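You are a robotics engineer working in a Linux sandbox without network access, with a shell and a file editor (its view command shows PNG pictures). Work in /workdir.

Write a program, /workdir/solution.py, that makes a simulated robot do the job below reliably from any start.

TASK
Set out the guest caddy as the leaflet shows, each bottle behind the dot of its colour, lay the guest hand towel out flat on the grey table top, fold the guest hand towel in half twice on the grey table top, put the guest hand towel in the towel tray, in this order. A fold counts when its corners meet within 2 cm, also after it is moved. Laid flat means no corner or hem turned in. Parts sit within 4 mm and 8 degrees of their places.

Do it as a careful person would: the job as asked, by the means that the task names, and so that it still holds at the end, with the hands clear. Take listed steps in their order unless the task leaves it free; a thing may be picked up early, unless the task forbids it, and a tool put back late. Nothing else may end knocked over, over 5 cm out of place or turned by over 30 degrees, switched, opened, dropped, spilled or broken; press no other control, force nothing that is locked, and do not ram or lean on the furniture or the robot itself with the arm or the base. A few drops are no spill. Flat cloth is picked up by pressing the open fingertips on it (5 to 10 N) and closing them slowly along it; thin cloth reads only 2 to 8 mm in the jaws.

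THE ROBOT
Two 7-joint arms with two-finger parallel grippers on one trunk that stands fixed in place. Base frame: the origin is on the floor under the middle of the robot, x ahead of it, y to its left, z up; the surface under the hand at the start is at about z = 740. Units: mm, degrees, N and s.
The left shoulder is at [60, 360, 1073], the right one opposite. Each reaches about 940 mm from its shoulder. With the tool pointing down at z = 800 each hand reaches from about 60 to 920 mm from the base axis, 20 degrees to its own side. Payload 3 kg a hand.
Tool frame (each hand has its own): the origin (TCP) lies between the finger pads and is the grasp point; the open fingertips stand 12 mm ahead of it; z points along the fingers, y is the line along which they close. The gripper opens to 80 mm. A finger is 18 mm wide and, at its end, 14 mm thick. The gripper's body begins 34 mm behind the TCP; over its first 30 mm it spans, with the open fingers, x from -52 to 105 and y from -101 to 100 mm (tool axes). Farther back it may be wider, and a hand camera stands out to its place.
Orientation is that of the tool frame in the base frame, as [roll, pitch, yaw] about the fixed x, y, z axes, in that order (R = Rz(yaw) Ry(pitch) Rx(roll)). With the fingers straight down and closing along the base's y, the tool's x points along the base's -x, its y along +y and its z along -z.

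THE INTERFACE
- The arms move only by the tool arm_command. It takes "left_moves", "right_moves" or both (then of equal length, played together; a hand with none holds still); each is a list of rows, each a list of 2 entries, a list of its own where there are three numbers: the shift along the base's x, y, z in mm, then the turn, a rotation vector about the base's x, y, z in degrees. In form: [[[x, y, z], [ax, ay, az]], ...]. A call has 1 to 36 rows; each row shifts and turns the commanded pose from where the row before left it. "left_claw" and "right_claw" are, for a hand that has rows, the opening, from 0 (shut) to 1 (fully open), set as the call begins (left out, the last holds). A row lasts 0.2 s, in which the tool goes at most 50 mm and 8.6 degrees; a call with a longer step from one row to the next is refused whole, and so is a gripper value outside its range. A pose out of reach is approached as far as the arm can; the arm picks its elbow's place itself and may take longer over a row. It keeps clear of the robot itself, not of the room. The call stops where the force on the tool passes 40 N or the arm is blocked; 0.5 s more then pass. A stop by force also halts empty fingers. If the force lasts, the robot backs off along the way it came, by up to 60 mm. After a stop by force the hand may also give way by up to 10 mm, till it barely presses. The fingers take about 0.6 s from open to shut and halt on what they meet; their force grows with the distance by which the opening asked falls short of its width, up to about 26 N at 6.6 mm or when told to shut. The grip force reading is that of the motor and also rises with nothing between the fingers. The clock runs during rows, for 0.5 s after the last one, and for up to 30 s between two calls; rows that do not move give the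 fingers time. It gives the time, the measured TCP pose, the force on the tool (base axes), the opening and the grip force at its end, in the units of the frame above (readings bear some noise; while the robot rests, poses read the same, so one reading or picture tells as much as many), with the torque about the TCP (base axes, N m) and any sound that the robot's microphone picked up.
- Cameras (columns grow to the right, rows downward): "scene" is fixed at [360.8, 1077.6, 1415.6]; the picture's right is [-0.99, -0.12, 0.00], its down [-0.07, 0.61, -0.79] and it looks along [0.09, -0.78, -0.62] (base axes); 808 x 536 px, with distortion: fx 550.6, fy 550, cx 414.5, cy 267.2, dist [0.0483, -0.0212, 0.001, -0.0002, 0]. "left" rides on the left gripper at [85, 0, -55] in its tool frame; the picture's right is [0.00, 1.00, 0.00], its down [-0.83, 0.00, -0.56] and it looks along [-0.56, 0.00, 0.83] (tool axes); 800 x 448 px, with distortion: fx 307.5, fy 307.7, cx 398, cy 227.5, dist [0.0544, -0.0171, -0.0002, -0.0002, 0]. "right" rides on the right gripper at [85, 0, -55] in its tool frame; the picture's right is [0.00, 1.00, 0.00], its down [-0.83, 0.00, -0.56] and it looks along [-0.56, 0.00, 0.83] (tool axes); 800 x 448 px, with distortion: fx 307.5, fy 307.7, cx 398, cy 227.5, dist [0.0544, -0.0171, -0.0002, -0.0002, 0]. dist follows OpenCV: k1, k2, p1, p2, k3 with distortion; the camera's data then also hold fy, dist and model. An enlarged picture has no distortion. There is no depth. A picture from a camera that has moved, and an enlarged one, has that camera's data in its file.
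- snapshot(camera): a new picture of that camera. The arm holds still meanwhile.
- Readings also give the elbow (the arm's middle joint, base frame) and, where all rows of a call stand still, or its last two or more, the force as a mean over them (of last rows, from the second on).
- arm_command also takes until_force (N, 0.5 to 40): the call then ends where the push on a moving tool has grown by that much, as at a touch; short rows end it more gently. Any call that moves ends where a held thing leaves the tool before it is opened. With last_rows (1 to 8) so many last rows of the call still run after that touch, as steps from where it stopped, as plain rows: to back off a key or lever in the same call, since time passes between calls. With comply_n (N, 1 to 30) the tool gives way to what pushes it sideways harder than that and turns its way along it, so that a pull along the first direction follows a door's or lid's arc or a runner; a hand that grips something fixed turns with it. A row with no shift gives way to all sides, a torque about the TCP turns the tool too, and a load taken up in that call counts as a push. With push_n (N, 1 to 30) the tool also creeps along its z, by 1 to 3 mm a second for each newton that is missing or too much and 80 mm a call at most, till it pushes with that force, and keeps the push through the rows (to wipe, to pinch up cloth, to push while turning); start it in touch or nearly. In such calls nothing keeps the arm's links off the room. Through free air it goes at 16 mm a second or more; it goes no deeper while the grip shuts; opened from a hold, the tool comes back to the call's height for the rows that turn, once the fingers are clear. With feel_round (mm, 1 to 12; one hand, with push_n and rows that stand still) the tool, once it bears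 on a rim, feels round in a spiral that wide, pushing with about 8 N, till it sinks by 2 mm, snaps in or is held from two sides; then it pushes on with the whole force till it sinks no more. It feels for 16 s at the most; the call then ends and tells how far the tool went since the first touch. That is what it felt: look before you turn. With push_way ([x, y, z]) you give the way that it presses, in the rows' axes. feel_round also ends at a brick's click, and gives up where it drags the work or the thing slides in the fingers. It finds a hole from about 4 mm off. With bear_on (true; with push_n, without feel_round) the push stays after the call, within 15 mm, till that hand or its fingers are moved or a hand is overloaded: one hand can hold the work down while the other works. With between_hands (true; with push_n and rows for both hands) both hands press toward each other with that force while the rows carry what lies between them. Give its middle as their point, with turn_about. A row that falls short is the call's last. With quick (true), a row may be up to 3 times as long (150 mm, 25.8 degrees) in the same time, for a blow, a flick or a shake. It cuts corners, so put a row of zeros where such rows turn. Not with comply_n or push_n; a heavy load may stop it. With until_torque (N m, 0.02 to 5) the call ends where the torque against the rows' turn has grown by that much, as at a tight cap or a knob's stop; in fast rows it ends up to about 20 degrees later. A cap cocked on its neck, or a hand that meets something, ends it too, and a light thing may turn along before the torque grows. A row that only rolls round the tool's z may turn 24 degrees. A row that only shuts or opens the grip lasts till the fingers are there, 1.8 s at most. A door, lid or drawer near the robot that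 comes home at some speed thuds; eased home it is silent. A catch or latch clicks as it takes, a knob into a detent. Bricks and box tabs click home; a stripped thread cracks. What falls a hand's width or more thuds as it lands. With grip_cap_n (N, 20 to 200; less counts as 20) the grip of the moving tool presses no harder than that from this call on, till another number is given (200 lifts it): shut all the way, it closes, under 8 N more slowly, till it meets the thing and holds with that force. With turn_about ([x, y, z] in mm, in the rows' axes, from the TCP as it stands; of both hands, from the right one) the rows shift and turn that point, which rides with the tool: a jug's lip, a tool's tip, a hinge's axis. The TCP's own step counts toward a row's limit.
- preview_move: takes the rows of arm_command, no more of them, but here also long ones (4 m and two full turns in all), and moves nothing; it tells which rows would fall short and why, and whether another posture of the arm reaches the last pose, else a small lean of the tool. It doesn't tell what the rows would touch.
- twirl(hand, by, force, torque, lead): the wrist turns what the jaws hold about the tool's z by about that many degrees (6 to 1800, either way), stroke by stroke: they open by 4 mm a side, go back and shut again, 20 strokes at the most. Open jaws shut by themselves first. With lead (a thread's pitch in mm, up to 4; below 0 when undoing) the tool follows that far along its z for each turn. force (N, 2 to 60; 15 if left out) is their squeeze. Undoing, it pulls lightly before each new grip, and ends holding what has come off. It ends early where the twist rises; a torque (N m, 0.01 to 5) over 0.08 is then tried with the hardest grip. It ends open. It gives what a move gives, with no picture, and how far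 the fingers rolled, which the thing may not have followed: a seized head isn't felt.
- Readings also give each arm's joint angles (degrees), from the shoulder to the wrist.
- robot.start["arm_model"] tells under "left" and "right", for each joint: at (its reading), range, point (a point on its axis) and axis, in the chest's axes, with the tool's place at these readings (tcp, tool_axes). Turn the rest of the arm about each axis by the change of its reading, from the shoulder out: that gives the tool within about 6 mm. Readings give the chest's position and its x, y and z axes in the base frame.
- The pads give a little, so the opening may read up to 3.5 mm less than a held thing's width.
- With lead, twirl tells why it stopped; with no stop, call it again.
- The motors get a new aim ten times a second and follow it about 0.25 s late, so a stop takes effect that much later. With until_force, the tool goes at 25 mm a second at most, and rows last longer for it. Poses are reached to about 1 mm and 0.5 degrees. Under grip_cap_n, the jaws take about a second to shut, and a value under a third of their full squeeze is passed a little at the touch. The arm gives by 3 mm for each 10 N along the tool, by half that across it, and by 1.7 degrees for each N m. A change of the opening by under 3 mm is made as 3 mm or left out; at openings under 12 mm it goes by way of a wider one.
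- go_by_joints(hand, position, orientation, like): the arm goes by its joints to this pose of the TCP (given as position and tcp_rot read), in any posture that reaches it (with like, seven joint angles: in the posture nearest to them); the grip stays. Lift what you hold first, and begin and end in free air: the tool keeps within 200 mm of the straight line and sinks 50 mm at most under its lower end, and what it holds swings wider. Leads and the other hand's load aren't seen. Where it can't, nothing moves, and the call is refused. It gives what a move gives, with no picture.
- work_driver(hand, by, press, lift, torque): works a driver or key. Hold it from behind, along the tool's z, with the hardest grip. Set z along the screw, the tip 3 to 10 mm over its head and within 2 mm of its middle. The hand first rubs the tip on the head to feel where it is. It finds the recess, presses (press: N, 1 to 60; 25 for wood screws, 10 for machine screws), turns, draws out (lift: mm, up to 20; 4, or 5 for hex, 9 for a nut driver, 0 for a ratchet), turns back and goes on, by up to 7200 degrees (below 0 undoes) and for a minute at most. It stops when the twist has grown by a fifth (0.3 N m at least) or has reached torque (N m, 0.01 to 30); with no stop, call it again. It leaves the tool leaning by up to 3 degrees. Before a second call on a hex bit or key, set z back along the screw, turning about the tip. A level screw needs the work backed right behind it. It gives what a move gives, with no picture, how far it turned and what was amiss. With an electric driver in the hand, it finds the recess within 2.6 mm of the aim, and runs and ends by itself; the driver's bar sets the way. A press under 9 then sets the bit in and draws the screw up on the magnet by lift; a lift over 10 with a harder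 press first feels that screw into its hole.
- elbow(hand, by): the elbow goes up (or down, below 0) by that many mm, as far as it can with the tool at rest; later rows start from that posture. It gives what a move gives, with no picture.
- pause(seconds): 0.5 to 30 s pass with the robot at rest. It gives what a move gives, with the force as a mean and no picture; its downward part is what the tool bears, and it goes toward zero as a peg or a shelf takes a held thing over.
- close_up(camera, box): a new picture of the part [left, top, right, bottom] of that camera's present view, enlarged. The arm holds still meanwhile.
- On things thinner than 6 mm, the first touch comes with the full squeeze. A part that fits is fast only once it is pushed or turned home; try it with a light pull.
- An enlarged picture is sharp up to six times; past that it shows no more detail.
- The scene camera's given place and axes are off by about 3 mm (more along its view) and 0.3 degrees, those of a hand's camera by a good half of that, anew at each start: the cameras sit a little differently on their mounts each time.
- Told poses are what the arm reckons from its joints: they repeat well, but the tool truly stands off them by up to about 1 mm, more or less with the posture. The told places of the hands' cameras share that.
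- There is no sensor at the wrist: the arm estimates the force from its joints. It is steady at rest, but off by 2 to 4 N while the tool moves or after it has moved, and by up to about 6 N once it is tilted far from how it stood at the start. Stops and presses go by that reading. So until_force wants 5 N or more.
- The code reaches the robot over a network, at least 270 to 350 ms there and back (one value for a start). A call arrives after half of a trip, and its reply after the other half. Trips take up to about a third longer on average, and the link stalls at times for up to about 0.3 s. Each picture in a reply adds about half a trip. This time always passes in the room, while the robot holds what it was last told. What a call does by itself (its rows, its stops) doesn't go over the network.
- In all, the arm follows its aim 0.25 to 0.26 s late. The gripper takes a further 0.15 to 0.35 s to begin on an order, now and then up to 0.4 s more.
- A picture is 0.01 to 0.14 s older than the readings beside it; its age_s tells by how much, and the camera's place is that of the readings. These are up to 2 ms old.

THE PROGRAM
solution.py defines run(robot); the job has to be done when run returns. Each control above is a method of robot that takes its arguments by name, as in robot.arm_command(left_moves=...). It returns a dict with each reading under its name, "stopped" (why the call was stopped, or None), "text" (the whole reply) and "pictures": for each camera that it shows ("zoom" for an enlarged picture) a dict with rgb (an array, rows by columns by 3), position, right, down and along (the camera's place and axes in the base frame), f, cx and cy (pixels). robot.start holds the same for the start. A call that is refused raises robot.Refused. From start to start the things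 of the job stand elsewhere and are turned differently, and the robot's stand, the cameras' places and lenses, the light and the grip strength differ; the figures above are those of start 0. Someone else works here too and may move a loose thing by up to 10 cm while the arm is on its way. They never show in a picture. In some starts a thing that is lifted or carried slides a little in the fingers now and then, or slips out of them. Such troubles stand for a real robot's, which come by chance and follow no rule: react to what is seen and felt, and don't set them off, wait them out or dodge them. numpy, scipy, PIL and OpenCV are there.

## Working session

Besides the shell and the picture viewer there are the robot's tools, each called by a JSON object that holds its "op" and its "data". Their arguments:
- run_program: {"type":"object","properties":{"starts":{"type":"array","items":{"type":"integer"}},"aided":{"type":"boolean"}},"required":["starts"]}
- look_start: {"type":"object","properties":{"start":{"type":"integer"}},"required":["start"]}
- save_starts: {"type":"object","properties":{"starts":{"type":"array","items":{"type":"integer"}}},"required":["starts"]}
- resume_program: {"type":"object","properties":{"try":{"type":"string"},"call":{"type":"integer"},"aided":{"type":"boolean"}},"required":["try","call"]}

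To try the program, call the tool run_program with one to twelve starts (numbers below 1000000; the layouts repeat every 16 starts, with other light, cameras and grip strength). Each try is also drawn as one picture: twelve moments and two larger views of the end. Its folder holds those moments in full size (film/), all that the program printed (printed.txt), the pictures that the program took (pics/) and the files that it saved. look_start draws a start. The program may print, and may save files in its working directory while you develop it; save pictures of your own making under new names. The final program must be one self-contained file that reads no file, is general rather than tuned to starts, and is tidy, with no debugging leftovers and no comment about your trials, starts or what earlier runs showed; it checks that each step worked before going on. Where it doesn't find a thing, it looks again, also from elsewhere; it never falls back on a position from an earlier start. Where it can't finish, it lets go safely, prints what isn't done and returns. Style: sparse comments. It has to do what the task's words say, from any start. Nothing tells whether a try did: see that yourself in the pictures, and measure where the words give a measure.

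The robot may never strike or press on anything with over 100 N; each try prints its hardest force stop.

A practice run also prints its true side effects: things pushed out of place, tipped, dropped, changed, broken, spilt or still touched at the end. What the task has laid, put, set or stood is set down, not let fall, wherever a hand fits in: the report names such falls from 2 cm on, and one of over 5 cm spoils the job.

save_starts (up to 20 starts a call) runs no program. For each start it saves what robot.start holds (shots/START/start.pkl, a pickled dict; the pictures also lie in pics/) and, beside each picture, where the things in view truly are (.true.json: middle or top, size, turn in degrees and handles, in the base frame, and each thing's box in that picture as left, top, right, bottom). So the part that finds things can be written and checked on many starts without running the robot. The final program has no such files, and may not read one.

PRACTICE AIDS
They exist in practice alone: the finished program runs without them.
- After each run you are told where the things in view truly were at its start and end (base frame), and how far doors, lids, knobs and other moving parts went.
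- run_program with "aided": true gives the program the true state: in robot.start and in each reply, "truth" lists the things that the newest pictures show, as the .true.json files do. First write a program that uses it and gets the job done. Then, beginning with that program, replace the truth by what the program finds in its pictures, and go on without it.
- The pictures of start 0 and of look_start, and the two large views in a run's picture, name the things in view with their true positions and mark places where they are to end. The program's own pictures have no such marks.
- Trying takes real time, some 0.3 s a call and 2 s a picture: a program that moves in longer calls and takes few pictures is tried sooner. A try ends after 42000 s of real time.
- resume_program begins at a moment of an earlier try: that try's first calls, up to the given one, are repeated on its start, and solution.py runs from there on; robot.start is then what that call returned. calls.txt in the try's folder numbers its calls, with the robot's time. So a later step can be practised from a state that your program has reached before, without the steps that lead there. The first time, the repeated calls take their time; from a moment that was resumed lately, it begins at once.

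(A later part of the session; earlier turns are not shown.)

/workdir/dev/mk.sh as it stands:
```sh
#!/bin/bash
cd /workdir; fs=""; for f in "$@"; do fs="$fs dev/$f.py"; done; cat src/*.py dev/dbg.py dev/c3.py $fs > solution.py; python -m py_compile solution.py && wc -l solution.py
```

```bash
cd /workdir && cat src/g_towel.py
```

```text
# ---------------------------------------------------------------- holding cloth

# The inner finger presses on the cloth so deep from its edge and draws it to the outer one, which stands on the
# table. What ends up in the jaws falls flat again when they open.
Pinch = namedtuple("Pinch", "layers depth gap roll in_jaws")
SINGLE, DOUBLE, PACKET = Pinch(1, 34, 50, 4, 28), Pinch(2, 46, 62, 5, 44), Pinch(4, 52, 72, 10, 38)
FROM_SIDE = 14.0
AHEAD = vec(1, 0)


def together(*steps):
    return {hand: [step[hand] for step in steps] for hand in steps[0]}


def raised(poses, z):
    return {hand: moved(pose, z=z) for hand, pose in poses.items()}


def tips_of(pose):
    return carry(frame_of(pose), (0, 0, FINGERTIP))


def elbow_room(poses):
    """0 where two hands have room beside each other, infinite where they would meet."""
    if len(poses) < 2:
        return 0
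    wrists, tips = (np.subtract(*[carry(frame_of(pose), (0, 0, z)) for pose in poses.values()]) for z in (-207, 0))
    behind = abs(tips[0]) / norm(tips)
    gap = min(norm(wrists) - 30 * behind, norm(tips) + 85)
    return max(0, 256 - gap) if gap > 205 else math.inf


def eased(poses, line=None):
    """The same fingertips, with the hands leaning as far as their reach needs: along the line, if one is given."""
    choices = []
    for hand, pose in poses.items():
        tips, best = tips_of(pose), []
        sideways = left_of(way(pose[3]))
        for toward in (sideways, way(azimuth(hand, tips))) if line is None else (line,):
            options = [(angle, tips_at(tips[:2], tips[2], pose[3], pose[4:] + angle * toward)) for angle in range(-68, 69, 4)]
            best.append(min(((min(strain(hand, p), 100 + abs(stretch(hand, p) - 450)) + 0.35 * abs(angle), p)
                             for angle, p in options), key=cost_of))
        choices.append(best)
    options = [(sum(cost for cost, _ in choice), dict(zip(poses, (pose for _, pose in choice))))
               for choice in itertools.product(*choices)]
    return min(options, key=lambda option: option[0] + min(elbow_room(option[1]), 200))[1]


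def cost_of(option):
    return option[0]


def deeper(pinch, misses):
    more = 4 * min(misses, 2)
    return pinch._replace(depth=pinch.depth + more, gap=pinch.gap + more, in_jaws=pinch.in_jaws + 0.7 * more)


def facing(corners):
    """For each hand, the way along the hem toward the other."""
    return {hand: unit(corners[OTHER[hand]] - corners[hand]) for hand in corners}


def across(corners, toward):
    normal = left_of(facing(corners)["left"])
    return normal * np.sign(normal @ toward)


def midway(corners):
    return np.mean(list(corners.values()), 0)


def on_hem(hand, corner, along, inward, depth, z, pitch=0.0, roll=0.0):
    """Fingers astride a line along the hem, by its corner, with the camera outward."""
    xy = corner + FROM_SIDE * along + depth * inward
    return tips_at(xy, z, easy_yaw(hand, xy, heading(along)), pitch * along + roll * inward)


def pinching(hand, corner, along, inward, pinch, pitch):
    z = TABLE + 6 + 4 * pinch.layers + 0.15 * abs(pitch)
    return on_hem(hand, corner, along, inward, pinch.depth - pinch.gap / 2, z, pitch, pinch.roll)


def abreast(hands, half, middle, z, onward=AHEAD):
    """Poses that hold a hem so high, square to the way onward."""
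    return eased({hand: tips_at(middle + half * SIDE[hand] * left_of(onward), TABLE + z, heading(onward) - 90 * SIDE[hand])
                  for hand in hands})


def swing(start, goal):
    """Steps from one hold to another in which the hands turn round their middle, and rise early."""
    ends = [{hand: tips_of(pose) for hand, pose in poses.items()} for poses in (start, goal)]
    steps = []
    for share in (0.25, 0.5, 0.75):
        step, middle = {}, np.average([midway(end) for end in ends], 0, (1 - share, share))
        for hand in start:
            first, last = (end[hand][:2] - midway(end)[:2] for end in ends)
            angle = heading(last) + (1 - share) * wrap(heading(first) - heading(last))
            xy = middle[:2] + np.interp(share, (0, 1), (norm(first), norm(last))) * way(angle)
            z = np.interp(math.sqrt(share), (0, 1), [end[hand][2] for end in ends])
            step[hand] = tips_at(xy, z, np.interp(share, (0, 1), (start[hand][3], goal[hand][3])))
        steps.append(eased(step))
    return steps + [goal]


def trailing(hands, half, origin, onward, length):
    """Steps from where the towel hangs free to where its held hem lies at the origin, and the rest onward from it."""
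    path = [(length + 44, length + 14)] * 5 + [(length + 4, length - 16), (0.815 * length, 0.85 * length),
                                                (0.45 * length, 0.44 * length), (60, 48), (SINGLE.in_jaws, 10)]
    return [abreast(hands, half, origin + far * onward, z, onward) for far, z in path]


def level_quad(near, depth):
    return near + np.array([(depth, -0.5), (depth, 0.5), (0, 0.5), (0, -0.5)]) * (1, WIDTH)


# ---------------------------------------------------------------- the towel

Stroke = namedtuple("Stroke", "cost starts targets pitches picks drops")
SHAPES = ((LENGTH, WIDTH, 16), (207, WIDTH, 24), (207, 153, 24))
# In the second fold the upper layer takes the shorter way round, so the first one sets it aside by half the gain.
SET_ASIDE = 8.0


class Towel:
    def __init__(self, bench):
        self.bench, self.arms, self.eyes = bench, bench.arms, bench.eyes
        self.where = bench.caddy[:2, 3] + (-70, 380)
        self.near = self.far = self.sideways = None
        self.misses = self.slides = 0
        self.released = []

    # ---- seeing

    def look(self, layers=1):
        """The whole outline, from above."""
        best = None
        for distance, shift in ((540, 0), (540, 0), (620, 0), (620, 250), (620, -250)):
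            outline = Outline(self.bench.look_at(self.where + (0, shift), distance - 50 * layers), layers)
            if outline.area:
                best, self.where = outline, outline.middle
                if outline.seen.mean() > (0.995 if distance < 600 else 0.9):
                    break
        if best is None:
            raise GiveUp("the towel isn't found")
        return best

    def sight(self, corners, outward, layers, within):
        """Each hand's camera finds its corner anew; None if one doesn't."""
        along, found = facing(corners), {}
        for hand, corner in corners.items():
            outline = Outline(self.eyes.look(hand), layers)
            found[hand] = outline.square_corner(corner, heading(outward - along[hand]), within)
        return None if any(corner is None for corner in found.values()) else found

    # ---- planning

    def stroke(self, starts, targets, pinch, blocks):
        """The best lean of each hand along the hem for taking these corners to those."""
        onward, rated = unit(midway(targets) - midway(starts)), {}
        for hand in HANDS:
            along, ahead, rated[hand] = facing(starts)[hand], facing(targets)[hand], []
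            for pitch in range(-30, 31, 6):
                poses = [pinching(hand, starts[hand], along, across(starts, onward), pinch, pitch),
                         on_hem(hand, targets[hand], ahead, -onward, pinch.in_jaws, TABLE + 6 + 12 * pinch.layers, pitch)]
                cost = sum(strain(hand, pose) for pose in poses) + 0.3 * abs(pitch) + 0.4 * max(0, 24 * along[0] - pitch) * (along[0] > 0.7)
                if cost < math.inf:
                    rated[hand].append((cost + sum(crowding(pose, pinch.gap, blocks) for pose in poses), pitch, *poses))
        options = [Stroke(math.inf, starts, targets, None, None, None)]
        for pair in itertools.product(*rated.values()):
            costs, pitches, picks, drops = (dict(zip(HANDS, values)) for values in zip(*pair))
            options.append(Stroke(sum(costs.values()) + elbow_room(picks), starts, targets, pitches, picks, drops))
        return min(options, key=cost_of)

    def first_strokes(self, quad, far, blocks):
        targets = {hand: far + (0, WIDTH / 2 * SIDE[hand]) for hand in HANDS}
        return [self.stroke({"left": quad[2], "right": quad[3]}, targets, SINGLE, blocks)]

    def second_strokes(self, quad, sideways, blocks):
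        order = (0, 1) if sideways > 0 else (1, 0)
        return sorted((self.stroke(*({far: quad[a], OTHER[far]: quad[3 - a]} for a in order), DOUBLE, blocks)
                       for far in HANDS), key=cost_of)

    def choose_site(self):
        """Where the near hem is to lie when the towel is spread, where the far one when it is folded,
        and toward which side the second fold goes."""
        blocks, edge, rated = self.bench.blocks(), self.bench.edge, []
        area = lattice((0, LENGTH), (-WIDTH / 2, WIDTH / 2), step=12)
        area = area[np.abs((area - (LENGTH / 2, 0)) / (LENGTH, WIDTH)).max(1) > 0.49]
        for near in lattice((edge + 12, edge + 132), self.bench.caddy[1, 3] + (270, 550), step=8):
            clear = min(block.beside(area + near).min() for block in blocks)
            folded = min(norm(near + (9, 135 * SIDE[hand]) - SHOULDER[hand][:2]) for hand in HANDS)
            far = max(norm(near + (LENGTH, 135 * SIDE[hand]) - SHOULDER[hand][:2]) for hand in HANDS)
            rated.append((max(0, 40 - clear) ** 2 / 12 + max(0, edge + 34 - near[0]) ** 2 / 8
                          + max(0, 325 - folded) ** 2 / 25 + max(0, far - 790) ** 2 / 400, near))
        for _, self.near in sorted(rated, key=cost_of)[:40]:
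            if self.first_strokes(level_quad(self.near, LENGTH), self.near + (280, 0), blocks)[0].cost < math.inf:
                break
        rated = []
        for shift, sideways in itertools.product(lattice((200, 320), (-40, 40), step=40), (1, -1)):
            far = self.near + shift
            first = self.first_strokes(level_quad(self.near, LENGTH), far, blocks)[0]
            second = self.second_strokes(level_quad(far - (207, 0), 207), sideways, blocks)[0]
            rated.append((first.cost + second.cost + 0.3 * abs(shift[1]) + 0.03 * abs(far[0] - 600) - 4 * sideways, far, sideways))
        _, self.far, self.sideways = min(rated, key=cost_of)

    def grips(self, hand, corner, sense, pinch, blocks):
        """(cost, pose) for the ways to pinch the hem that leaves a corner anticlockwise (1) or clockwise (-1)."""
        along = way(heading(corner.inward) - sense * corner.angle / 2)
        at = corner.at + along * np.clip(pinch.depth / math.tan(math.radians(min(corner.angle, 90))), 0, 16)
        found = []
        for pitch in range(-36, 37, 6):
            pose = pinching(hand, at, along, sense * left_of(along), pinch, pitch)
            cost = strain(hand, pose) + 0.3 * abs(pitch) if tips_of(pose)[0] > self.bench.edge + 8 else math.inf
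            if cost < math.inf:
                found.append((cost + crowding(pose, pinch.gap, blocks), pose))
        return [option for option in found if option[0] < math.inf]

    def hem_grips(self, first, second, pinch):
        """Poses of both hands for pinching the ends of a hem, the best first."""
        blocks, found = self.bench.blocks(), []
        for hand in HANDS:
            turning = abs(wrap(heading((first.at - second.at) * SIDE[hand]) - 90))
            options = [(a + b + elbow_room({hand: p, OTHER[hand]: q}) + turning / 4, {hand: p, OTHER[hand]: q})
                       for (a, p), (b, q) in itertools.product(self.grips(hand, first, 1, pinch, blocks),
                                                               self.grips(OTHER[hand], second, -1, pinch, blocks))]
            found += sorted(options, key=cost_of)[:1] * int(turning < 135)
        return [poses for cost, poses in sorted(found, key=cost_of) if cost < 170]

    def plain_grip(self, outline, wanted):
        """A pose for pinching a pleat out of the cloth, well inside the outline and near the wanted spot."""
        blocks, rated = self.bench.blocks(), []
        spots = lattice(*zip(outline.points.min(0), outline.points.max(0)), step=15)
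        spots = sorted(spots, key=lambda spot: norm(spot - wanted) - 4 * min(outline.inside(spot), 40))
        tray = Block(self.bench.tray[:3, 3], TABLE + 35, (131, 96), heading(self.bench.tray[:, 0]))
        for rank, spot in enumerate(spots[:60]):
            in_tray = tray.beside(spot) < -40
            for hand, yaw in itertools.product(HANDS, (0, 45, 90, 135)):
                pose = tips_at(spot, TABLE + 6 + 32 * in_tray, easy_yaw(hand, spot, yaw, 180))
                pose = eased({hand: pose}, way(yaw))[hand]
                cost = strain(hand, pose) + 0.3 * norm(pose[4:]) + rank if spot[0] > self.bench.edge + 45 else math.inf
                if cost < math.inf:
                    rated.append((cost + crowding(pose, 60, blocks), {hand: pose}))
            if rated and min(rated, key=cost_of)[0] < rank + 15:
                break
        return next((poses for cost, poses in sorted(rated, key=cost_of)[:6] if cost < math.inf and self.hover(poses)), None)

    # ---- handling

    def hover(self, poses, *later):
        """Brings the hands over these poses, if they can go on from there through the later ones."""
        for aside in (set(HANDS) - set(poses), HANDS):
            for hand in aside:
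                self.bench.park(hand)
            paths = self.arms.routes(eased(raised(poses, 95)), self.bench.headroom())
            if self.arms.can_follow({hand: paths[hand] + [step[hand] for step in (poses, *later)] for hand in poses}):
                return self.arms.follow(paths, gap=80)
        return False

    def squeeze(self, poses, pinch):
        self.arms.hold(poses, 4, push_n=6)
        self.arms.hold(poses, 6, gap=0, push_n=6, grip_cap_n=20)

    def pinch(self, poses, pinch):
        self.arms.follow(together(eased(raised(poses, 45)), raised(poses, 20), raised(poses, 10), poses, poses), gap=pinch.gap)
        self.squeeze(poses, pinch)
        self.misses = 0 if self.holds(poses) else self.misses + 1
        return not self.misses or self.release(poses, pinch.gap)

    def pleat(self, poses):
        """Feels down onto the cloth and pinches it."""
        self.arms.hold(poses, gap=60)
        self.arms.follow({hand: [np.append(pose[:2], [TABLE + 8, *pose[3:]])] for hand, pose in poses.items()}, 5, until_force=6)
        self.arms.hold(poses, 4, push_n=7)
        self.arms.hold(poses, 6, gap=0, push_n=7, grip_cap_n=20)
        return self.holds(poses) or self.release(poses)

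    def holds(self, hands):
        return all(1.2 < self.arms.gap(hand) < 27 for hand in hands)

    def held(self, hands):
        return {hand: self.arms.pose(hand) for hand in hands}

    def carry(self, *steps, step=25):
        paths = together(*steps)
        self.arms.follow(paths, step)
        return not self.arms.now["stopped"] and self.arms.lag(paths) < 25 and self.holds(paths)

    def release(self, hands, gap=50, wipe=(0, 0)):
        self.arms.hold(hands, 3, gap=max(gap, *(self.arms.gap(hand) + 8 for hand in hands)))
        poses = {hand: moved(pose, wipe) for hand, pose in self.held(hands).items()}
        self.arms.follow(together(poses, raised(poses, 25), eased(raised(poses, 100))), 25)
        return False

    def diagonal(self, hand):
        onward = unit(vec(LENGTH, 200))
        return trailing([hand], 0, self.near + (15, -100), onward, 440)

    def put_down(self):
        """After a slip, whatever is still held is trailed down toward the robot."""
        hands = [hand for hand in HANDS if self.holds([hand])]
        if hands and self.arms.pose(hands[0])[2] > TABLE + 70:
            hand = hands[0]
            self.bench.park(OTHER[hand])
            self.carry(*[step for step in self.diagonal(hand)[4:] if step[hand][2] < self.arms.pose(hand)[2] + 30])
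        self.where = self.near + (180, 0)
        return self.release(hands[:1] or HANDS)

    def draw_taut(self, half):
        """Parts the hands till the hem between them pulls; gives half their distance."""
        self.arms.follow(together(abreast(HANDS, 190, self.near + (150, 0), 280)), 2, until_force=6)
        return max(half, np.subtract(*[tips_of(self.arms.pose(hand)) for hand in HANDS])[1] / 2 - 2)

    def ways_down(self, half):
        """A long hem is laid along one side of the site."""
        if half > 155:
            for side in (1, -1) if self.near[1] > -60 else (-1, 1):
                yield trailing(HANDS, half - 4, self.near + (LENGTH / 2, side * WIDTH / 2), vec(0, -side), WIDTH)
        yield trailing(HANDS, min(half, 150), self.near, AHEAD, LENGTH)

    def lay(self, poses):
        """Lifts the pinched towel till it hangs, and trails it down onto the site."""
        lifted = eased(raised(poses, 50))
        half = np.clip(norm(np.subtract(*map(tips_of, poses.values()))) / 2 - 8, 110, 122)
        if not self.carry(lifted, *swing(lifted, abreast(HANDS, half, self.near + (150, 0), 280)), step=35):
            return self.put_down()
        for steps in self.ways_down(self.draw_taut(half)):
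            up = swing(self.held(HANDS), steps[0])
            if self.arms.can_follow(together(*up, *steps[5:])):
                break
        if not (self.carry(*up, step=35) and self.carry(*steps[1:])):
            return self.put_down()
        self.released = [tips_of(pose)[:2] for pose in steps[-1].values()]
        self.where = self.near + (LENGTH / 2, 0)
        return self.release(HANDS)

    def shake_out(self, outline):
        """Lets the towel hang from one pleat, and trails it down."""
        poses = self.plain_grip(outline, outline.points[np.argmax(outline.points @ (1, self.sideways))])
        if not poses:
            raise GiveUp("the towel is out of reach")
        if self.pleat(poses):
            (hand, pose), = self.held(poses).items()
            lifted, steps = eased({hand: moved(pose, z=250)}), self.diagonal(hand)
            if not (self.carry(lifted, *swing(lifted, steps[0]), step=35) and self.carry(*steps[1:])):
                return self.put_down()
            self.where = self.near + (180, 0)
            self.release(poses)

    def drag(self, outline, spot, shift):
        """Draws the cloth near the spot over the table."""
        poses = self.plain_grip(outline, spot)
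        if poses and self.pleat(poses):
            lifted = raised(self.held(poses), 12)
            self.carry(lifted, eased({hand: moved(pose, shift) for hand, pose in lifted.items()}), step=15)
            self.release(poses, 70)
        return poses is not None

    def draw_in(self, outline, first, second):
        """Draws a hem that can't be pinched toward the open table."""
        inward = left_of(unit(second.at - first.at))
        spot = (first.at + second.at) / 2 + 65 * inward
        shift = np.clip(spot + 120 * inward, self.near + (50, -110), self.near + (LENGTH - 110, 110)) - spot
        return norm(shift) > 40 and self.drag(outline, spot, shift)

    def spread(self, outline):
        """One round toward a flat towel: it is laid by the likeliest hem."""
        def stale(hem):
            return hem[0] + 2 * all(any(norm(end.at - spot) < 50 for spot in self.released) for end in hem[1:])

        pinch, hems = deeper(SINGLE, self.misses), sorted(outline.hems(), key=stale)[:8]
        if any(outline.is_rectangle(*shape) or outline.is_rectangle(*shape[1::-1], shape[2]) for shape in SHAPES[1:]):
            hems = []
        for hem in hems:
            if stale(hem) > stale(hems[0]) + 0.7 and self.slides < 2:
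                self.slides += 1
                if self.draw_in(outline, *hems[0][1:]):
                    return
            for poses in self.hem_grips(*hem[1:], pinch):
                if self.misses < 4 and self.hover(poses):
                    self.slides, self.released = 0, []
                    return self.pinch(poses, pinch) and self.lay(poses)
        self.misses, self.slides, self.released = 0, 0, []
        self.shake_out(outline)

    def take_hem(self, stroke, pinch):
        """Looks at two corners again from above them, and pinches them."""
        inward = across(stroke.starts, midway(stroke.targets) - midway(stroke.starts))
        corners = self.sight(stroke.starts, -inward, pinch.layers, 30)
        if not corners:
            return False
        room = min(corner[0] for corner in corners.values()) - self.bench.edge
        pinch = pinch._replace(gap=min(pinch.gap, pinch.depth + max(room - 6, 5)) if inward[0] > 0.7 else pinch.gap)
        return self.pinch({hand: pinching(hand, corners[hand], facing(corners)[hand], inward, pinch, stroke.pitches[hand])
                           for hand in HANDS}, pinch)

    wipe = 0.0

    def fold(self, strokes, pinch, length, targets=None, aside=0.0):
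        """Carries a hem over onto the opposite one. If that lies at other targets than the stroke's,
        the whole towel is first drawn along."""
        pinch = deeper(pinch, self.misses)
        stroke = next((s for s in strokes if s.cost < math.inf and self.hover(s.picks, s.drops)), None)
        if not stroke or not self.take_hem(stroke, pinch):
            return False
        pulled, targets = targets is not None, stroke.targets
        onward = across(targets, midway(targets) - midway(stroke.starts))
        flap, low = length / 2 - pinch.in_jaws, TABLE + 6 + 12 * pinch.layers

        def over(back, z):
            poses = {hand: on_hem(hand, targets[hand] + (0, aside), facing(targets)[hand], -onward, back, z,
                                  stroke.pitches[hand]) for hand in HANDS}
            return eased(poses, onward) if z > low + 30 else poses

        def arc(along, up):
            return over(length / 2 - along * flap, low + up * flap)

        peel = [{hand: moved(pose, 15 * onward, 40) for hand, pose in self.held(HANDS).items()}]
        peel += [over(306, TABLE + 195), over(246, TABLE + 234)] if pulled else [arc(-0.55, 0.65)]
        for steps, within in ((peel + [arc(-0.05, 0.92)], 70), (None, 25)):
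            if not self.carry(*(steps or (arc(0.4, 0.8), arc(0.64, 0.5), arc(0.82, 0.25)))):
                return self.put_down()
            targets = self.sight(targets, onward, pinch.layers, within) or targets
            onward = across(targets, onward)
        if not self.carry(arc(0.95, 0.06), arc(1, 0), arc(1, 0), step=15):
            return self.put_down()
        self.release(HANDS, wipe=self.wipe * onward)
        self.where = midway(targets) - length / 4 * onward
        return self.corners_meet(targets, onward, pinch.layers * 2)

    def corners_meet(self, targets, onward, layers):
        return True

    def first_fold(self, quad):
        return self.fold(self.first_strokes(quad, self.far, self.bench.blocks()), SINGLE, LENGTH, quad, SET_ASIDE * self.sideways)

    def second_fold(self, quad):
        return self.fold(self.second_strokes(quad, self.sideways, self.bench.blocks()), DOUBLE, WIDTH)

    def packet_grip(self, quad, pinch):
        along = unit(quad[1] - quad[0])
        xy = (quad[0] + quad[1]) / 2 + (pinch.depth - pinch.gap / 2) * left_of(along)
        hand = min(HANDS, key=lambda hand: max(norm(spot - SHOULDER[hand][:2]) for spot in (xy, self.bench.tray[:2, 3] + (70, 0))))
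        return eased({hand: tips_at(xy, TABLE + 22, easy_yaw(hand, xy, heading(along), 180), pinch.roll * left_of(along))}, along)

    def stow(self, quad):
        """Lifts the packet by the middle of its hems and trails it into the tray."""
        start = self.packet_grip(quad, PACKET)
        if not self.hover(start) or not self.pinch(start, PACKET):
            return False
        (hand, pose), = start.items()
        inward, middle = left_of(unit(quad[1] - quad[0])), self.bench.tray[:2, 3]
        onward = way(wrap(heading(self.bench.tray[:, 0]), 0, 180))
        yaw = pose[3] + wrap(heading(onward) - heading(-inward))

        def over(along, z):
            return eased({hand: tips_at(middle + along * onward, TABLE + z, yaw)}, onward)

        lift = [eased({hand: moved(pose, back * inward, z)}) for back, z in ((15, 35), (70, 110), (130, 180), (140, 225))]
        if not (self.carry(*lift, over(-115, 235)) and self.arms.hold([hand], 3)
                and self.carry(over(-105, 180), over(-60, 140), over(10, 80), over(50, 45), over(105 - PACKET.in_jaws, 34))):
            return self.put_down()
        self.release([hand], 56)
        self.where = middle
        return True
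```

```bash
cd /workdir && cat dev/w0.py dev/w2.py dev/dbg.py
```

```text
import random
rnd=random.SystemRandom()
def tw():
    t=SPY.truth.get('guest hand towel'); return np.array(t['own_corners'],float)
def twlog(tag):
    t=SPY.truth.get('guest hand towel'); log(SPY.n,SPY.t,tag,np.int32(t['own_corners']).tolist(),t['lies_open'],t['top_z'])
def jaw(A,h): return [np.int32(carry(np.linalg.inv(A.frame(h)),x).round()).tolist() for x in tw() if norm(x-A.frame(h)[:3,3])<55 and x[2]>765]
def who(c,C):
    d=norm(C[:,:2]-c.at,axis=1); return int(d.argmin()) if d.min()<14 else '-'
def trace_towel():
    trace(Towel,'choose_site',lambda s:f'{s.near} {s.far} {s.sideways} edge {s.bench.edge:.0f}')
    trace(Towel,'pinch',lambda s,p,g:f'{[s.arms.gap(h) for h in p]} {[np.int32(p[h].round()).tolist() for h in p]}',False)
    trace(Towel,'pleat',lambda s,p:f'{[s.arms.gap(h) for h in p]} {[np.int32(s.arms.pose(h).round()).tolist() for h in p]}',False)
    for n in ('put_down','drag','shake_out','fold','stow'): trace(Towel,n,args=False)
    trace(Towel,'draw_taut')
    f=Towel.sight
    def sight(s,c,o,l,w):
        r=f(s,c,o,l,w); C=tw()
        if w!=70: log(SPY.n,' sight',r and [f'{(r[h]-c[h]).round()}' for h in r],'jaw',[jaw(s.arms,h) for h in HANDS],[s.arms.gap(h) for h in HANDS],np.int32(C[:,:2]).tolist() if w==25 else '',r and w==25 and [r[h].round().tolist() for h in r])
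        return r
    Towel.sight=sight
    g=Towel.spread
    def spread(s,o):
        log('   hems',' '.join(f'{who(a,tw())}{who(b,tw())}:{d:.1f}' for d,a,b in o.hems()[:4])); return g(s,o)
    Towel.spread=spread
def sides(o):
    q=o.quad(); return q is not None and norm(q-np.roll(q,1,0),axis=1).round()
def loose(b):
    b.rest=[Block(t['centre'],t['foot_top_z'][1],vec(t['size'][:2])/2,t['yaw']) for n,t in SPY.truth.items() if n in NAMES.values() and 'brush' not in n or n=='toothbrush rest']
def flat(T,rounds=6):
    for k in range(rounds+1):
        o=T.look(); twlog(f'look a{o.area:.2f} {sides(o)}')
        if o.is_rectangle(*SHAPES[0]): return o
        if k<rounds: T.spread(o)
def inward_of(p):
    s=left_of(way(p[3])); return s*np.sign(s@p[4:])
def heights(A,h,inw):
    F=A.frame(h); g=A.gap(h); t=carry(F,[(0,g/2+3,12),(0,-g/2-3,12)]); t=t[np.argsort(-t[:,:2]@inw)]; return (t[:,2]-740).round(1).tolist()
MODE=['sym',0,0]; NOTE={}
def squeeze(s,poses,pinch):
    A=s.arms; mode,more,force=MODE[0],MODE[1],MODE[2] or 6; inw={h:inward_of(p) for h,p in poses.items()}
    A.hold(poses,4,push_n=force); NOTE.update({h:heights(A,h,inw[h]) for h in poses})
    row=lambda h,d,r:[[*(d*inw[h]),0],[r*inw[h][1],-r*inw[h][0],0]]
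    if mode=='sym': A.command({h:[row(h,0,more/5)]*5+[STILL] for h in poses},0,push_n=force,grip_cap_n=20); return
    g=pinch.gap; last=4*pinch.layers
    for to,share in ((g*.72,.2),(g*.46,.35),(0,.45)):
        d=(g-max(to,last))/2*(mode=='pin'); g=to
        A.command({h:[row(h,d/2,more*share/2)]*2+[STILL]*(1 if to else 3) for h in poses},to,push_n=force,grip_cap_n=20)
Towel.squeeze=squeeze
def inspect(s,targets,onward,layers):
    al=facing(targets)
    for h in HANDS if layers==2 else [max(HANDS,key=lambda h:targets[h][0])]:
        s.bench.park(OTHER[h]); yaw=easy_yaw(h,targets[h],heading(al[h]-onward))
        s.arms.travel(h,eased({h:looking(vec(targets[h],750),270,yaw,24)})[h],900,gap=80); s.eyes.look(h); log(SPY.n,'INSPECT',h,layers,targets[h],onward)
    return True
Towel.corners_meet=inspect
V1={'A':(34,50,4,'sym',0,6),'B':(38,50,6,'sym',0,6),'C':(34,50,4,'sym',6,6),'D':(36,46,5,'pin',6,8)}
V2={'A':(46,62,5,'sym',0,6),'C':(46,58,7,'sym',8,8),'D':(46,58,7,'pin',9,8)}
V4={'A':(52,72,10,'sym',0,6),'B':(52,64,14,'sym',8,9),'C':(52,64,13,'step',12,9),'D':(52,64,13,'pin',12,9),'E':(66,78,11,'pin',14,9)}
def use(base,v):
    MODE[:]=v[3:]; return base._replace(depth=v[0],gap=v[1],roll=v[2])
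@guarded
def run(robot):
    global SINGLE,DOUBLE,PACKET
    trace_towel()
    b=Bench(robot); b.get_bearings(); loose(b); T=Towel(b); T.choose_site(); A=b.arms
    T.wipe=rnd.choice([0,30]); k1=rnd.choice('CD'); SINGLE=use(SINGLE,V1[k1]); log('wipe',T.wipe,k1)
    o=flat(T,5)
    if not o: return
    for k in range(3):
        T.misses=0; ok=T.first_fold(o.quad()); o=T.look(2 if ok else 1)
        if ok or not o.is_rectangle(*SHAPES[0]): break
    twlog('fold1'); C=tw()[:,:2]; log('ERR1',C[2]-C[1],C[3]-C[0],sides(o))
    if not ok or o.quad() is None: return
    k2=rnd.choice('ACD'); DOUBLE=use(DOUBLE,V2[k2])
    for k in range(3):
        T.misses=0; ok=T.second_fold(o.quad()); o=T.look(4 if ok else 2)
        if ok or not o.is_rectangle(*SHAPES[1]): break
    twlog('fold2'); C=tw()[:,:2]; log('ERR2',k2,NOTE,(C-C[0]).tolist(),sides(o))
    if not ok or o.quad() is None: return
    for key in rnd.sample('BCDE',4)+['A']:
        if not o.is_rectangle(207,153,35): return
        P=use(PACKET,V4[key]); q=o.quad(); poses=T.packet_grip(q,P); (h,p),=poses.items(); inw=left_of(unit(q[1]-q[0])); C0=tw()
        if not T.hover(poses) or not T.pinch(poses,P): log('PACK',key,'miss'); o=T.look(4); continue
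        g=A.gap(h); p=A.pose(h); T.carry({h:moved(p,12*inw,35)},{h:moved(p,45*inw,95)}); T.eyes.look(h); z=tw()[:,2]-740; g2=A.gap(h)
        T.carry({h:moved(p,12*inw,35)},{h:moved(p,0*inw,5)}); T.release([h],60); o=T.look(4); C=tw()[:,:2]
        log(SPY.n,'PACK',key,NOTE[h],g,g2,'z',z,'after',np.int32(C-C[0]).tolist(),'moved',(C-C0[:,:2]).mean(0),sides(o))
import time
np.set_printoptions(suppress=True,precision=1,linewidth=200)
def log(*a):
    with open('log.txt','a') as f: f.write(' '.join(map(str,a))+'\n')
class Spy:
    def __init__(s,r): s._r=r; s.start=r.start; s.Refused=r.Refused; s.truth={}; s.n=0; s.t=0; s.note(r.start)
    def note(s,r):
        for t in r.get('truth') or []:
            if 'centre' in t or t['name']=='grey table top': s.truth[t['name']]=t
        s.seen=[t['name'] for t in r.get('truth') or []]
    def __getattr__(s,n):
        f=getattr(s._r,n)
        def g(**k):
            try: r=f(**k)
            except s.Refused as e:
                log('  REFUSED',n,e); raise
            s.n+=1; s.t=r.get('t',s.t)
            if 'pictures' in r and r['pictures']:
                s.note(r)
                if r.get('truth'):
                    import json; json.dump(r['truth'],open(f'truth_{s.n:03d}.json','w'))
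            if n=='preview_move':
                if 'every row is' not in r['text']: log('  PREVIEW',s.n,r['text'][:260])
            elif r.get('stopped'): log('  STOP',s.n,s.t,r['stopped'][:160])
            for a in r:
                if 'out of reach' in a: log('  SHORT',s.n,s.t,a,r[a])
            return r
        return g

def guarded(f):
    def run(robot):
        global SPY
        SPY=Spy(robot)
        try: f(SPY)
        except Exception:
            import traceback; log('CRASH',traceback.format_exc()[-900:])
    return run
```

```bash
cd /workdir && dev/mk.sh w0 w2 && cat src/a_base.py
```

```text
2024 solution.py
"""Sets out the guest caddy, then lays out, folds and puts away the guest hand towel.

A pose is [x, y, z, yaw, lean x, lean y]: the tool points down, is turned by yaw (at 0 its camera
is on the robot's side), and its fingers then lean toward (lean x, lean y) by that many degrees.
"""
import copy
import itertools
import math
from collections import namedtuple

import cv2
import numpy as np
from scipy.spatial import cKDTree
from scipy.spatial.transform import Rotation

TABLE = 740.0
HANDS = ("left", "right")
SIDE = {"left": 1, "right": -1}
OTHER = {"left": "right", "right": "left"}
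SHOULDER = {"left": np.array([60.0, 360, 1073]), "right": np.array([60.0, -360, 1073])}
CAMERA_AT = np.array([85.0, 0, -55])
FINGERTIP = 12.0
DOWNWARD = np.diag([-1.0, 1, -1])
STILL = [[0, 0, 0], [0, 0, 0]]
norm = np.linalg.norm


class GiveUp(Exception):
    """A step can't be finished."""


# ---------------------------------------------------------------- geometry

def vec(*parts):
    return np.hstack(parts).astype(float)


def unit(v):
    return v / np.maximum(norm(v, axis=-1, keepdims=True), 1e-9)


def heading(v):
    return math.degrees(math.atan2(v[1], v[0]))


def way(angle):
    angle = np.radians(angle)
    return np.stack([np.cos(angle), np.sin(angle)], -1)


def left_of(v):
    return np.stack([-v[..., 1], v[..., 0]], -1)


def wrap(angle, middle=0.0, span=360.0):
    return (angle - middle + span / 2) % span - span / 2 + middle


def turn(x=0.0, y=0.0, z=0.0):
    return cv2.Rodrigues(np.radians(vec(x, y, z)))[0]


def rigid(rotation, origin):
    frame = np.eye(4)
    frame[:3, :3], frame[:3, 3] = rotation, origin
    return frame


def upright(xy, z=TABLE, yaw=0.0):
    return rigid(turn(z=yaw), vec(xy[:2], z))


def stands(frame):
    return frame[2, 2] > 0.7


def carry(frame, points):
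    return np.asarray(points) @ frame[:3, :3].T + frame[:3, 3]


def at_height(xy, z):
    xy = np.asarray(xy, float)
    return np.concatenate([xy, np.full(xy.shape[:-1] + (1,), float(z))], -1)


def axes(pose):
    return turn(pose[5], -pose[4]) @ turn(z=pose[3]) @ DOWNWARD


def frame_of(pose):
    return rigid(axes(pose), pose[:3])


def azimuth(hand, xy):
    return heading(xy[:2] - SHOULDER[hand][:2])


def easy_yaw(hand, xy, yaw, span=360.0):
    """The equivalent yaw nearest to the middle of the last joint's range."""
    return wrap(yaw, azimuth(hand, xy) - 45 * SIDE[hand], span)


def pose_of(hand, frame):
    z = frame[:3, 2]
    lean = unit(z[:2]) * math.degrees(math.atan2(norm(z[:2]), -z[2]))
    yaw = heading((turn(lean[1], -lean[0]).T @ frame[:3, :3] @ DOWNWARD)[:, 0])
    return vec(frame[:3, 3], easy_yaw(hand, frame[:3, 3], yaw), lean)


def moved(pose, xy=(0, 0), z=0.0):
    return pose + vec(xy, z, 0, 0, 0)


def tips_at(xy, z, yaw=0.0, lean=(0, 0)):
    pose = vec(xy, z, yaw, lean)
    pose[:3] -= FINGERTIP * axes(pose)[:, 2]
    return pose


def stretch(hand, pose):
    """Distance from the shoulder to the wrist."""
    z = axes(pose)[:, 2]
    d = SHOULDER[hand] - (pose[:3] - 207 * z)
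    along = d @ z
    return math.hypot(along, math.sqrt(max(d @ d - along ** 2, 0)) - 88)


def strain(hand, pose):
    """0 for an easy pose, more toward the arm's limits, infinite beyond them."""
    length = stretch(hand, pose)
    twist = abs(pose[3] - azimuth(hand, pose) + 45 * SIDE[hand])
    if not 222 < length < 686 or twist > 155:
        return math.inf
    return 0.5 * max(0, 270 - length, length - 640) + 0.3 * max(0, twist - 110)


# ---------------------------------------------------------------- obstacles

class Block:
    """An upright prism on the table: a rectangle, grown by a radius."""

    def __init__(self, middle, top, half=(0, 0), yaw=0.0, radius=0.0):
        self.middle, self.top, self.half, self.radius = vec(middle[:2]), top, vec(half), radius
        self.axes = turn(z=yaw)[:2, :2]

    def beside(self, xy):
        q = np.abs((xy - self.middle) @ self.axes) - self.half
        return norm(np.maximum(q, 0), axis=-1) + np.minimum(q.max(-1), 0) - self.radius

    def distance(self, points, far=40.0):
        points = points[points[:, 2] < self.top + far]
        if not len(points):
            return far
        side, above = self.beside(points[:, :2]), points[:, 2] - self.top
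        outside = np.hypot(np.maximum(side, 0), np.maximum(above, 0))
        return (outside + np.minimum(np.maximum(side, above), 0)).min()


class Heap(Block):
    """Discs round these spots."""

    def __init__(self, spots, top, radius):
        super().__init__((0, 0), top, radius=radius)
        self.spots = cKDTree(spots)

    def beside(self, xy):
        return self.spots.query(xy)[0] - self.radius


def lattice(*spans, step=14.0):
    lines = [np.linspace(a, b, math.ceil(abs(b - a) / step) + 1) for a, b in spans]
    return np.stack(np.meshgrid(*lines, indexing="ij"), -1).reshape(-1, len(spans))


PALM = np.vstack([
    lattice((-20, 20), (-101, 101), (-34, -34)),
    lattice((-24, 24), (-101, 101), (-60, -60), step=24),
    lattice((-32, 32), (-101, 101), (-95, -95), step=32),
    lattice((-52, -28), (-35, 35), (-85, -45), step=24),
    lattice((45, 106), (-21, 21), (-80, -40), step=21),
    *[at_height(r * way(np.arange(0, 360, 30)), z) for r, z in ((50, -105), (55, -150), (62, -200), (62, -250))],
])


def fingers(gap):
    one = np.vstack([lattice((-9, 9), (gap / 2, gap / 2 + thick), (z, z), step=9)
                     for z, thick in ((12, 14), (-5, 15), (-18, 21), (-30, 26))])
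    return np.vstack([one, one * (1, -1, 1)])


def crowding(pose, gap, blocks, gripped=(), room=12.0):
    """0 where the hand has room, more as it nears things, infinite where it would touch."""
    frame = frame_of(pose)
    palm, tips = carry(frame, PALM), carry(frame, fingers(gap))
    if palm[:, 2].min() < TABLE + 4 or tips[:, 2].min() < TABLE + 0.5:
        return math.inf
    whole = np.vstack([palm, tips])
    gaps = np.array([b.distance(whole) for b in blocks] + [b.distance(palm) + 6 for b in gripped] + [room])
    return math.inf if gaps.min() < 0.5 else float(np.sum(np.maximum(room - gaps, 0) ** 2) * 40 / room ** 2)


# ---------------------------------------------------------------- arms

class Arms:
    def __init__(self, robot):
        self.robot, self.now = robot, robot.start

    def frame(self, hand):
        rotation = Rotation.from_euler("xyz", self.now[hand + "_tcp_rot"], degrees=True)
        return rigid(rotation.as_matrix(), self.now[hand + "_position"])

    def pose(self, hand):
        return pose_of(hand, self.frame(hand))

    def gap(self, hand):
        return self.now[hand + "_finger_gap"]

    def rows(self, paths, step, swing):
        """Rows that take each hand through its list of poses, all hands in time."""
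        paths = {hand: [self.pose(hand), *path] for hand, path in paths.items()}
        rows = {hand: [] for hand in paths}
        for legs in zip(*[zip(path, path[1:]) for path in paths.values()]):
            count = max(math.ceil(max(norm((b - a)[:3]) / step, (abs(b[3] - a[3]) + norm((b - a)[4:])) / swing, 1))
                        for a, b in legs)
            for hand, (a, b) in zip(paths, legs):
                poses = np.linspace(a, b, count + 1)
                for p, q in zip(poses, poses[1:]):
                    spin = Rotation.from_matrix(axes(q) @ axes(p).T).as_rotvec(degrees=True)
                    rows[hand].append([(q - p)[:3].tolist(), spin.tolist()])
        return rows

    def command(self, rows, gap=None, **options):
        for hand, moves in rows.items():
            options[hand + "_moves"] = moves
            if gap is not None:
                options[hand + "_claw"] = min(gap, 80) / 80
        self.now = self.robot.arm_command(**options)
        return not self.now["stopped"]

    def hold(self, hands, rows=1, gap=None, **options):
        return self.command({hand: [STILL] * rows for hand in hands}, gap, **options)

    def follow(self, paths, step=48.0, gap=None, **options):
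        """True if the hands went all the way."""
        rows = self.rows(paths, step, 8.4)
        for i in range(0, max(map(len, rows.values())), 36):
            if not self.command({hand: moves[i:i + 36] for hand, moves in rows.items()}, gap, **options):
                return False
        if self.lag(paths) > 2.5 and not options:
            self.hold(paths)
        return self.lag(paths) < 8

    def lag(self, paths):
        return max(norm((self.pose(hand) - path[-1])[:3]) for hand, path in paths.items())

    def move(self, hand, *poses, **options):
        return self.follow({hand: poses}, **options)

    def settle(self, hand, pose):
        for _ in range(3):
            error = self.pose(hand) - pose
            if norm(error[:3]) < 0.4 and norm(error[3:]) < 0.4:
                break
            self.move(hand, pose, pose)

    def route(self, hand, start, goal, height):
        """Up, round the shoulder at no less than that height, and down."""
        first, last = start.copy(), goal.copy()
        first[2], last[2] = max(start[2], height), max(goal[2], height)
        shoulder = SHOULDER[hand][:2]
        path = []
        for share in np.linspace(0, 1, math.ceil(norm((last - first)[:2]) / 140) + 1)[1:]:
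            pose = first + share * (last - first)
            radius = np.interp(share, (0, 1), [norm(p[:2] - shoulder) for p in (first, last)])
            angle = np.interp(share, (0, 1), [azimuth(hand, p) for p in (first, last)])
            pose[:2] = shoulder + radius * way(angle)
            path.append(pose)
        return [first] * bool(first[2] > start[2] + 1) + path + [goal] * bool(last[2] > goal[2] or not path)

    def travel(self, hand, goal, height=890.0, **options):
        if self.move(hand, *self.route(hand, self.pose(hand), goal, height), **options):
            return True
        return not self.now["stopped"] and min(self.pose(hand)[2], goal[2]) >= height and self.by_joints(hand, goal)

    def by_joints(self, hand, goal, **options):
        turns = Rotation.from_matrix(axes(goal)).as_euler("xyz", degrees=True)
        try:
            self.now = self.robot.go_by_joints(hand=hand, position=goal[:3].tolist(), orientation=turns.tolist(), **options)
        except self.robot.Refused:
            return False
        return self.lag({hand: [goal]}) < 8

    def routes(self, goals, height):
        paths = {hand: self.route(hand, self.pose(hand), goal, height) for hand, goal in goals.items()}
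        return {hand: path + path[-1:] * (max(map(len, paths.values())) - len(path)) for hand, path in paths.items()}

    def can_follow(self, paths):
        rows = self.rows(paths, 400, 60)
        try:
            reply = self.robot.preview_move(**{hand + "_moves": moves for hand, moves in rows.items()})
        except self.robot.Refused:
            return False
        return "every row is in reach" in reply["text"]
```

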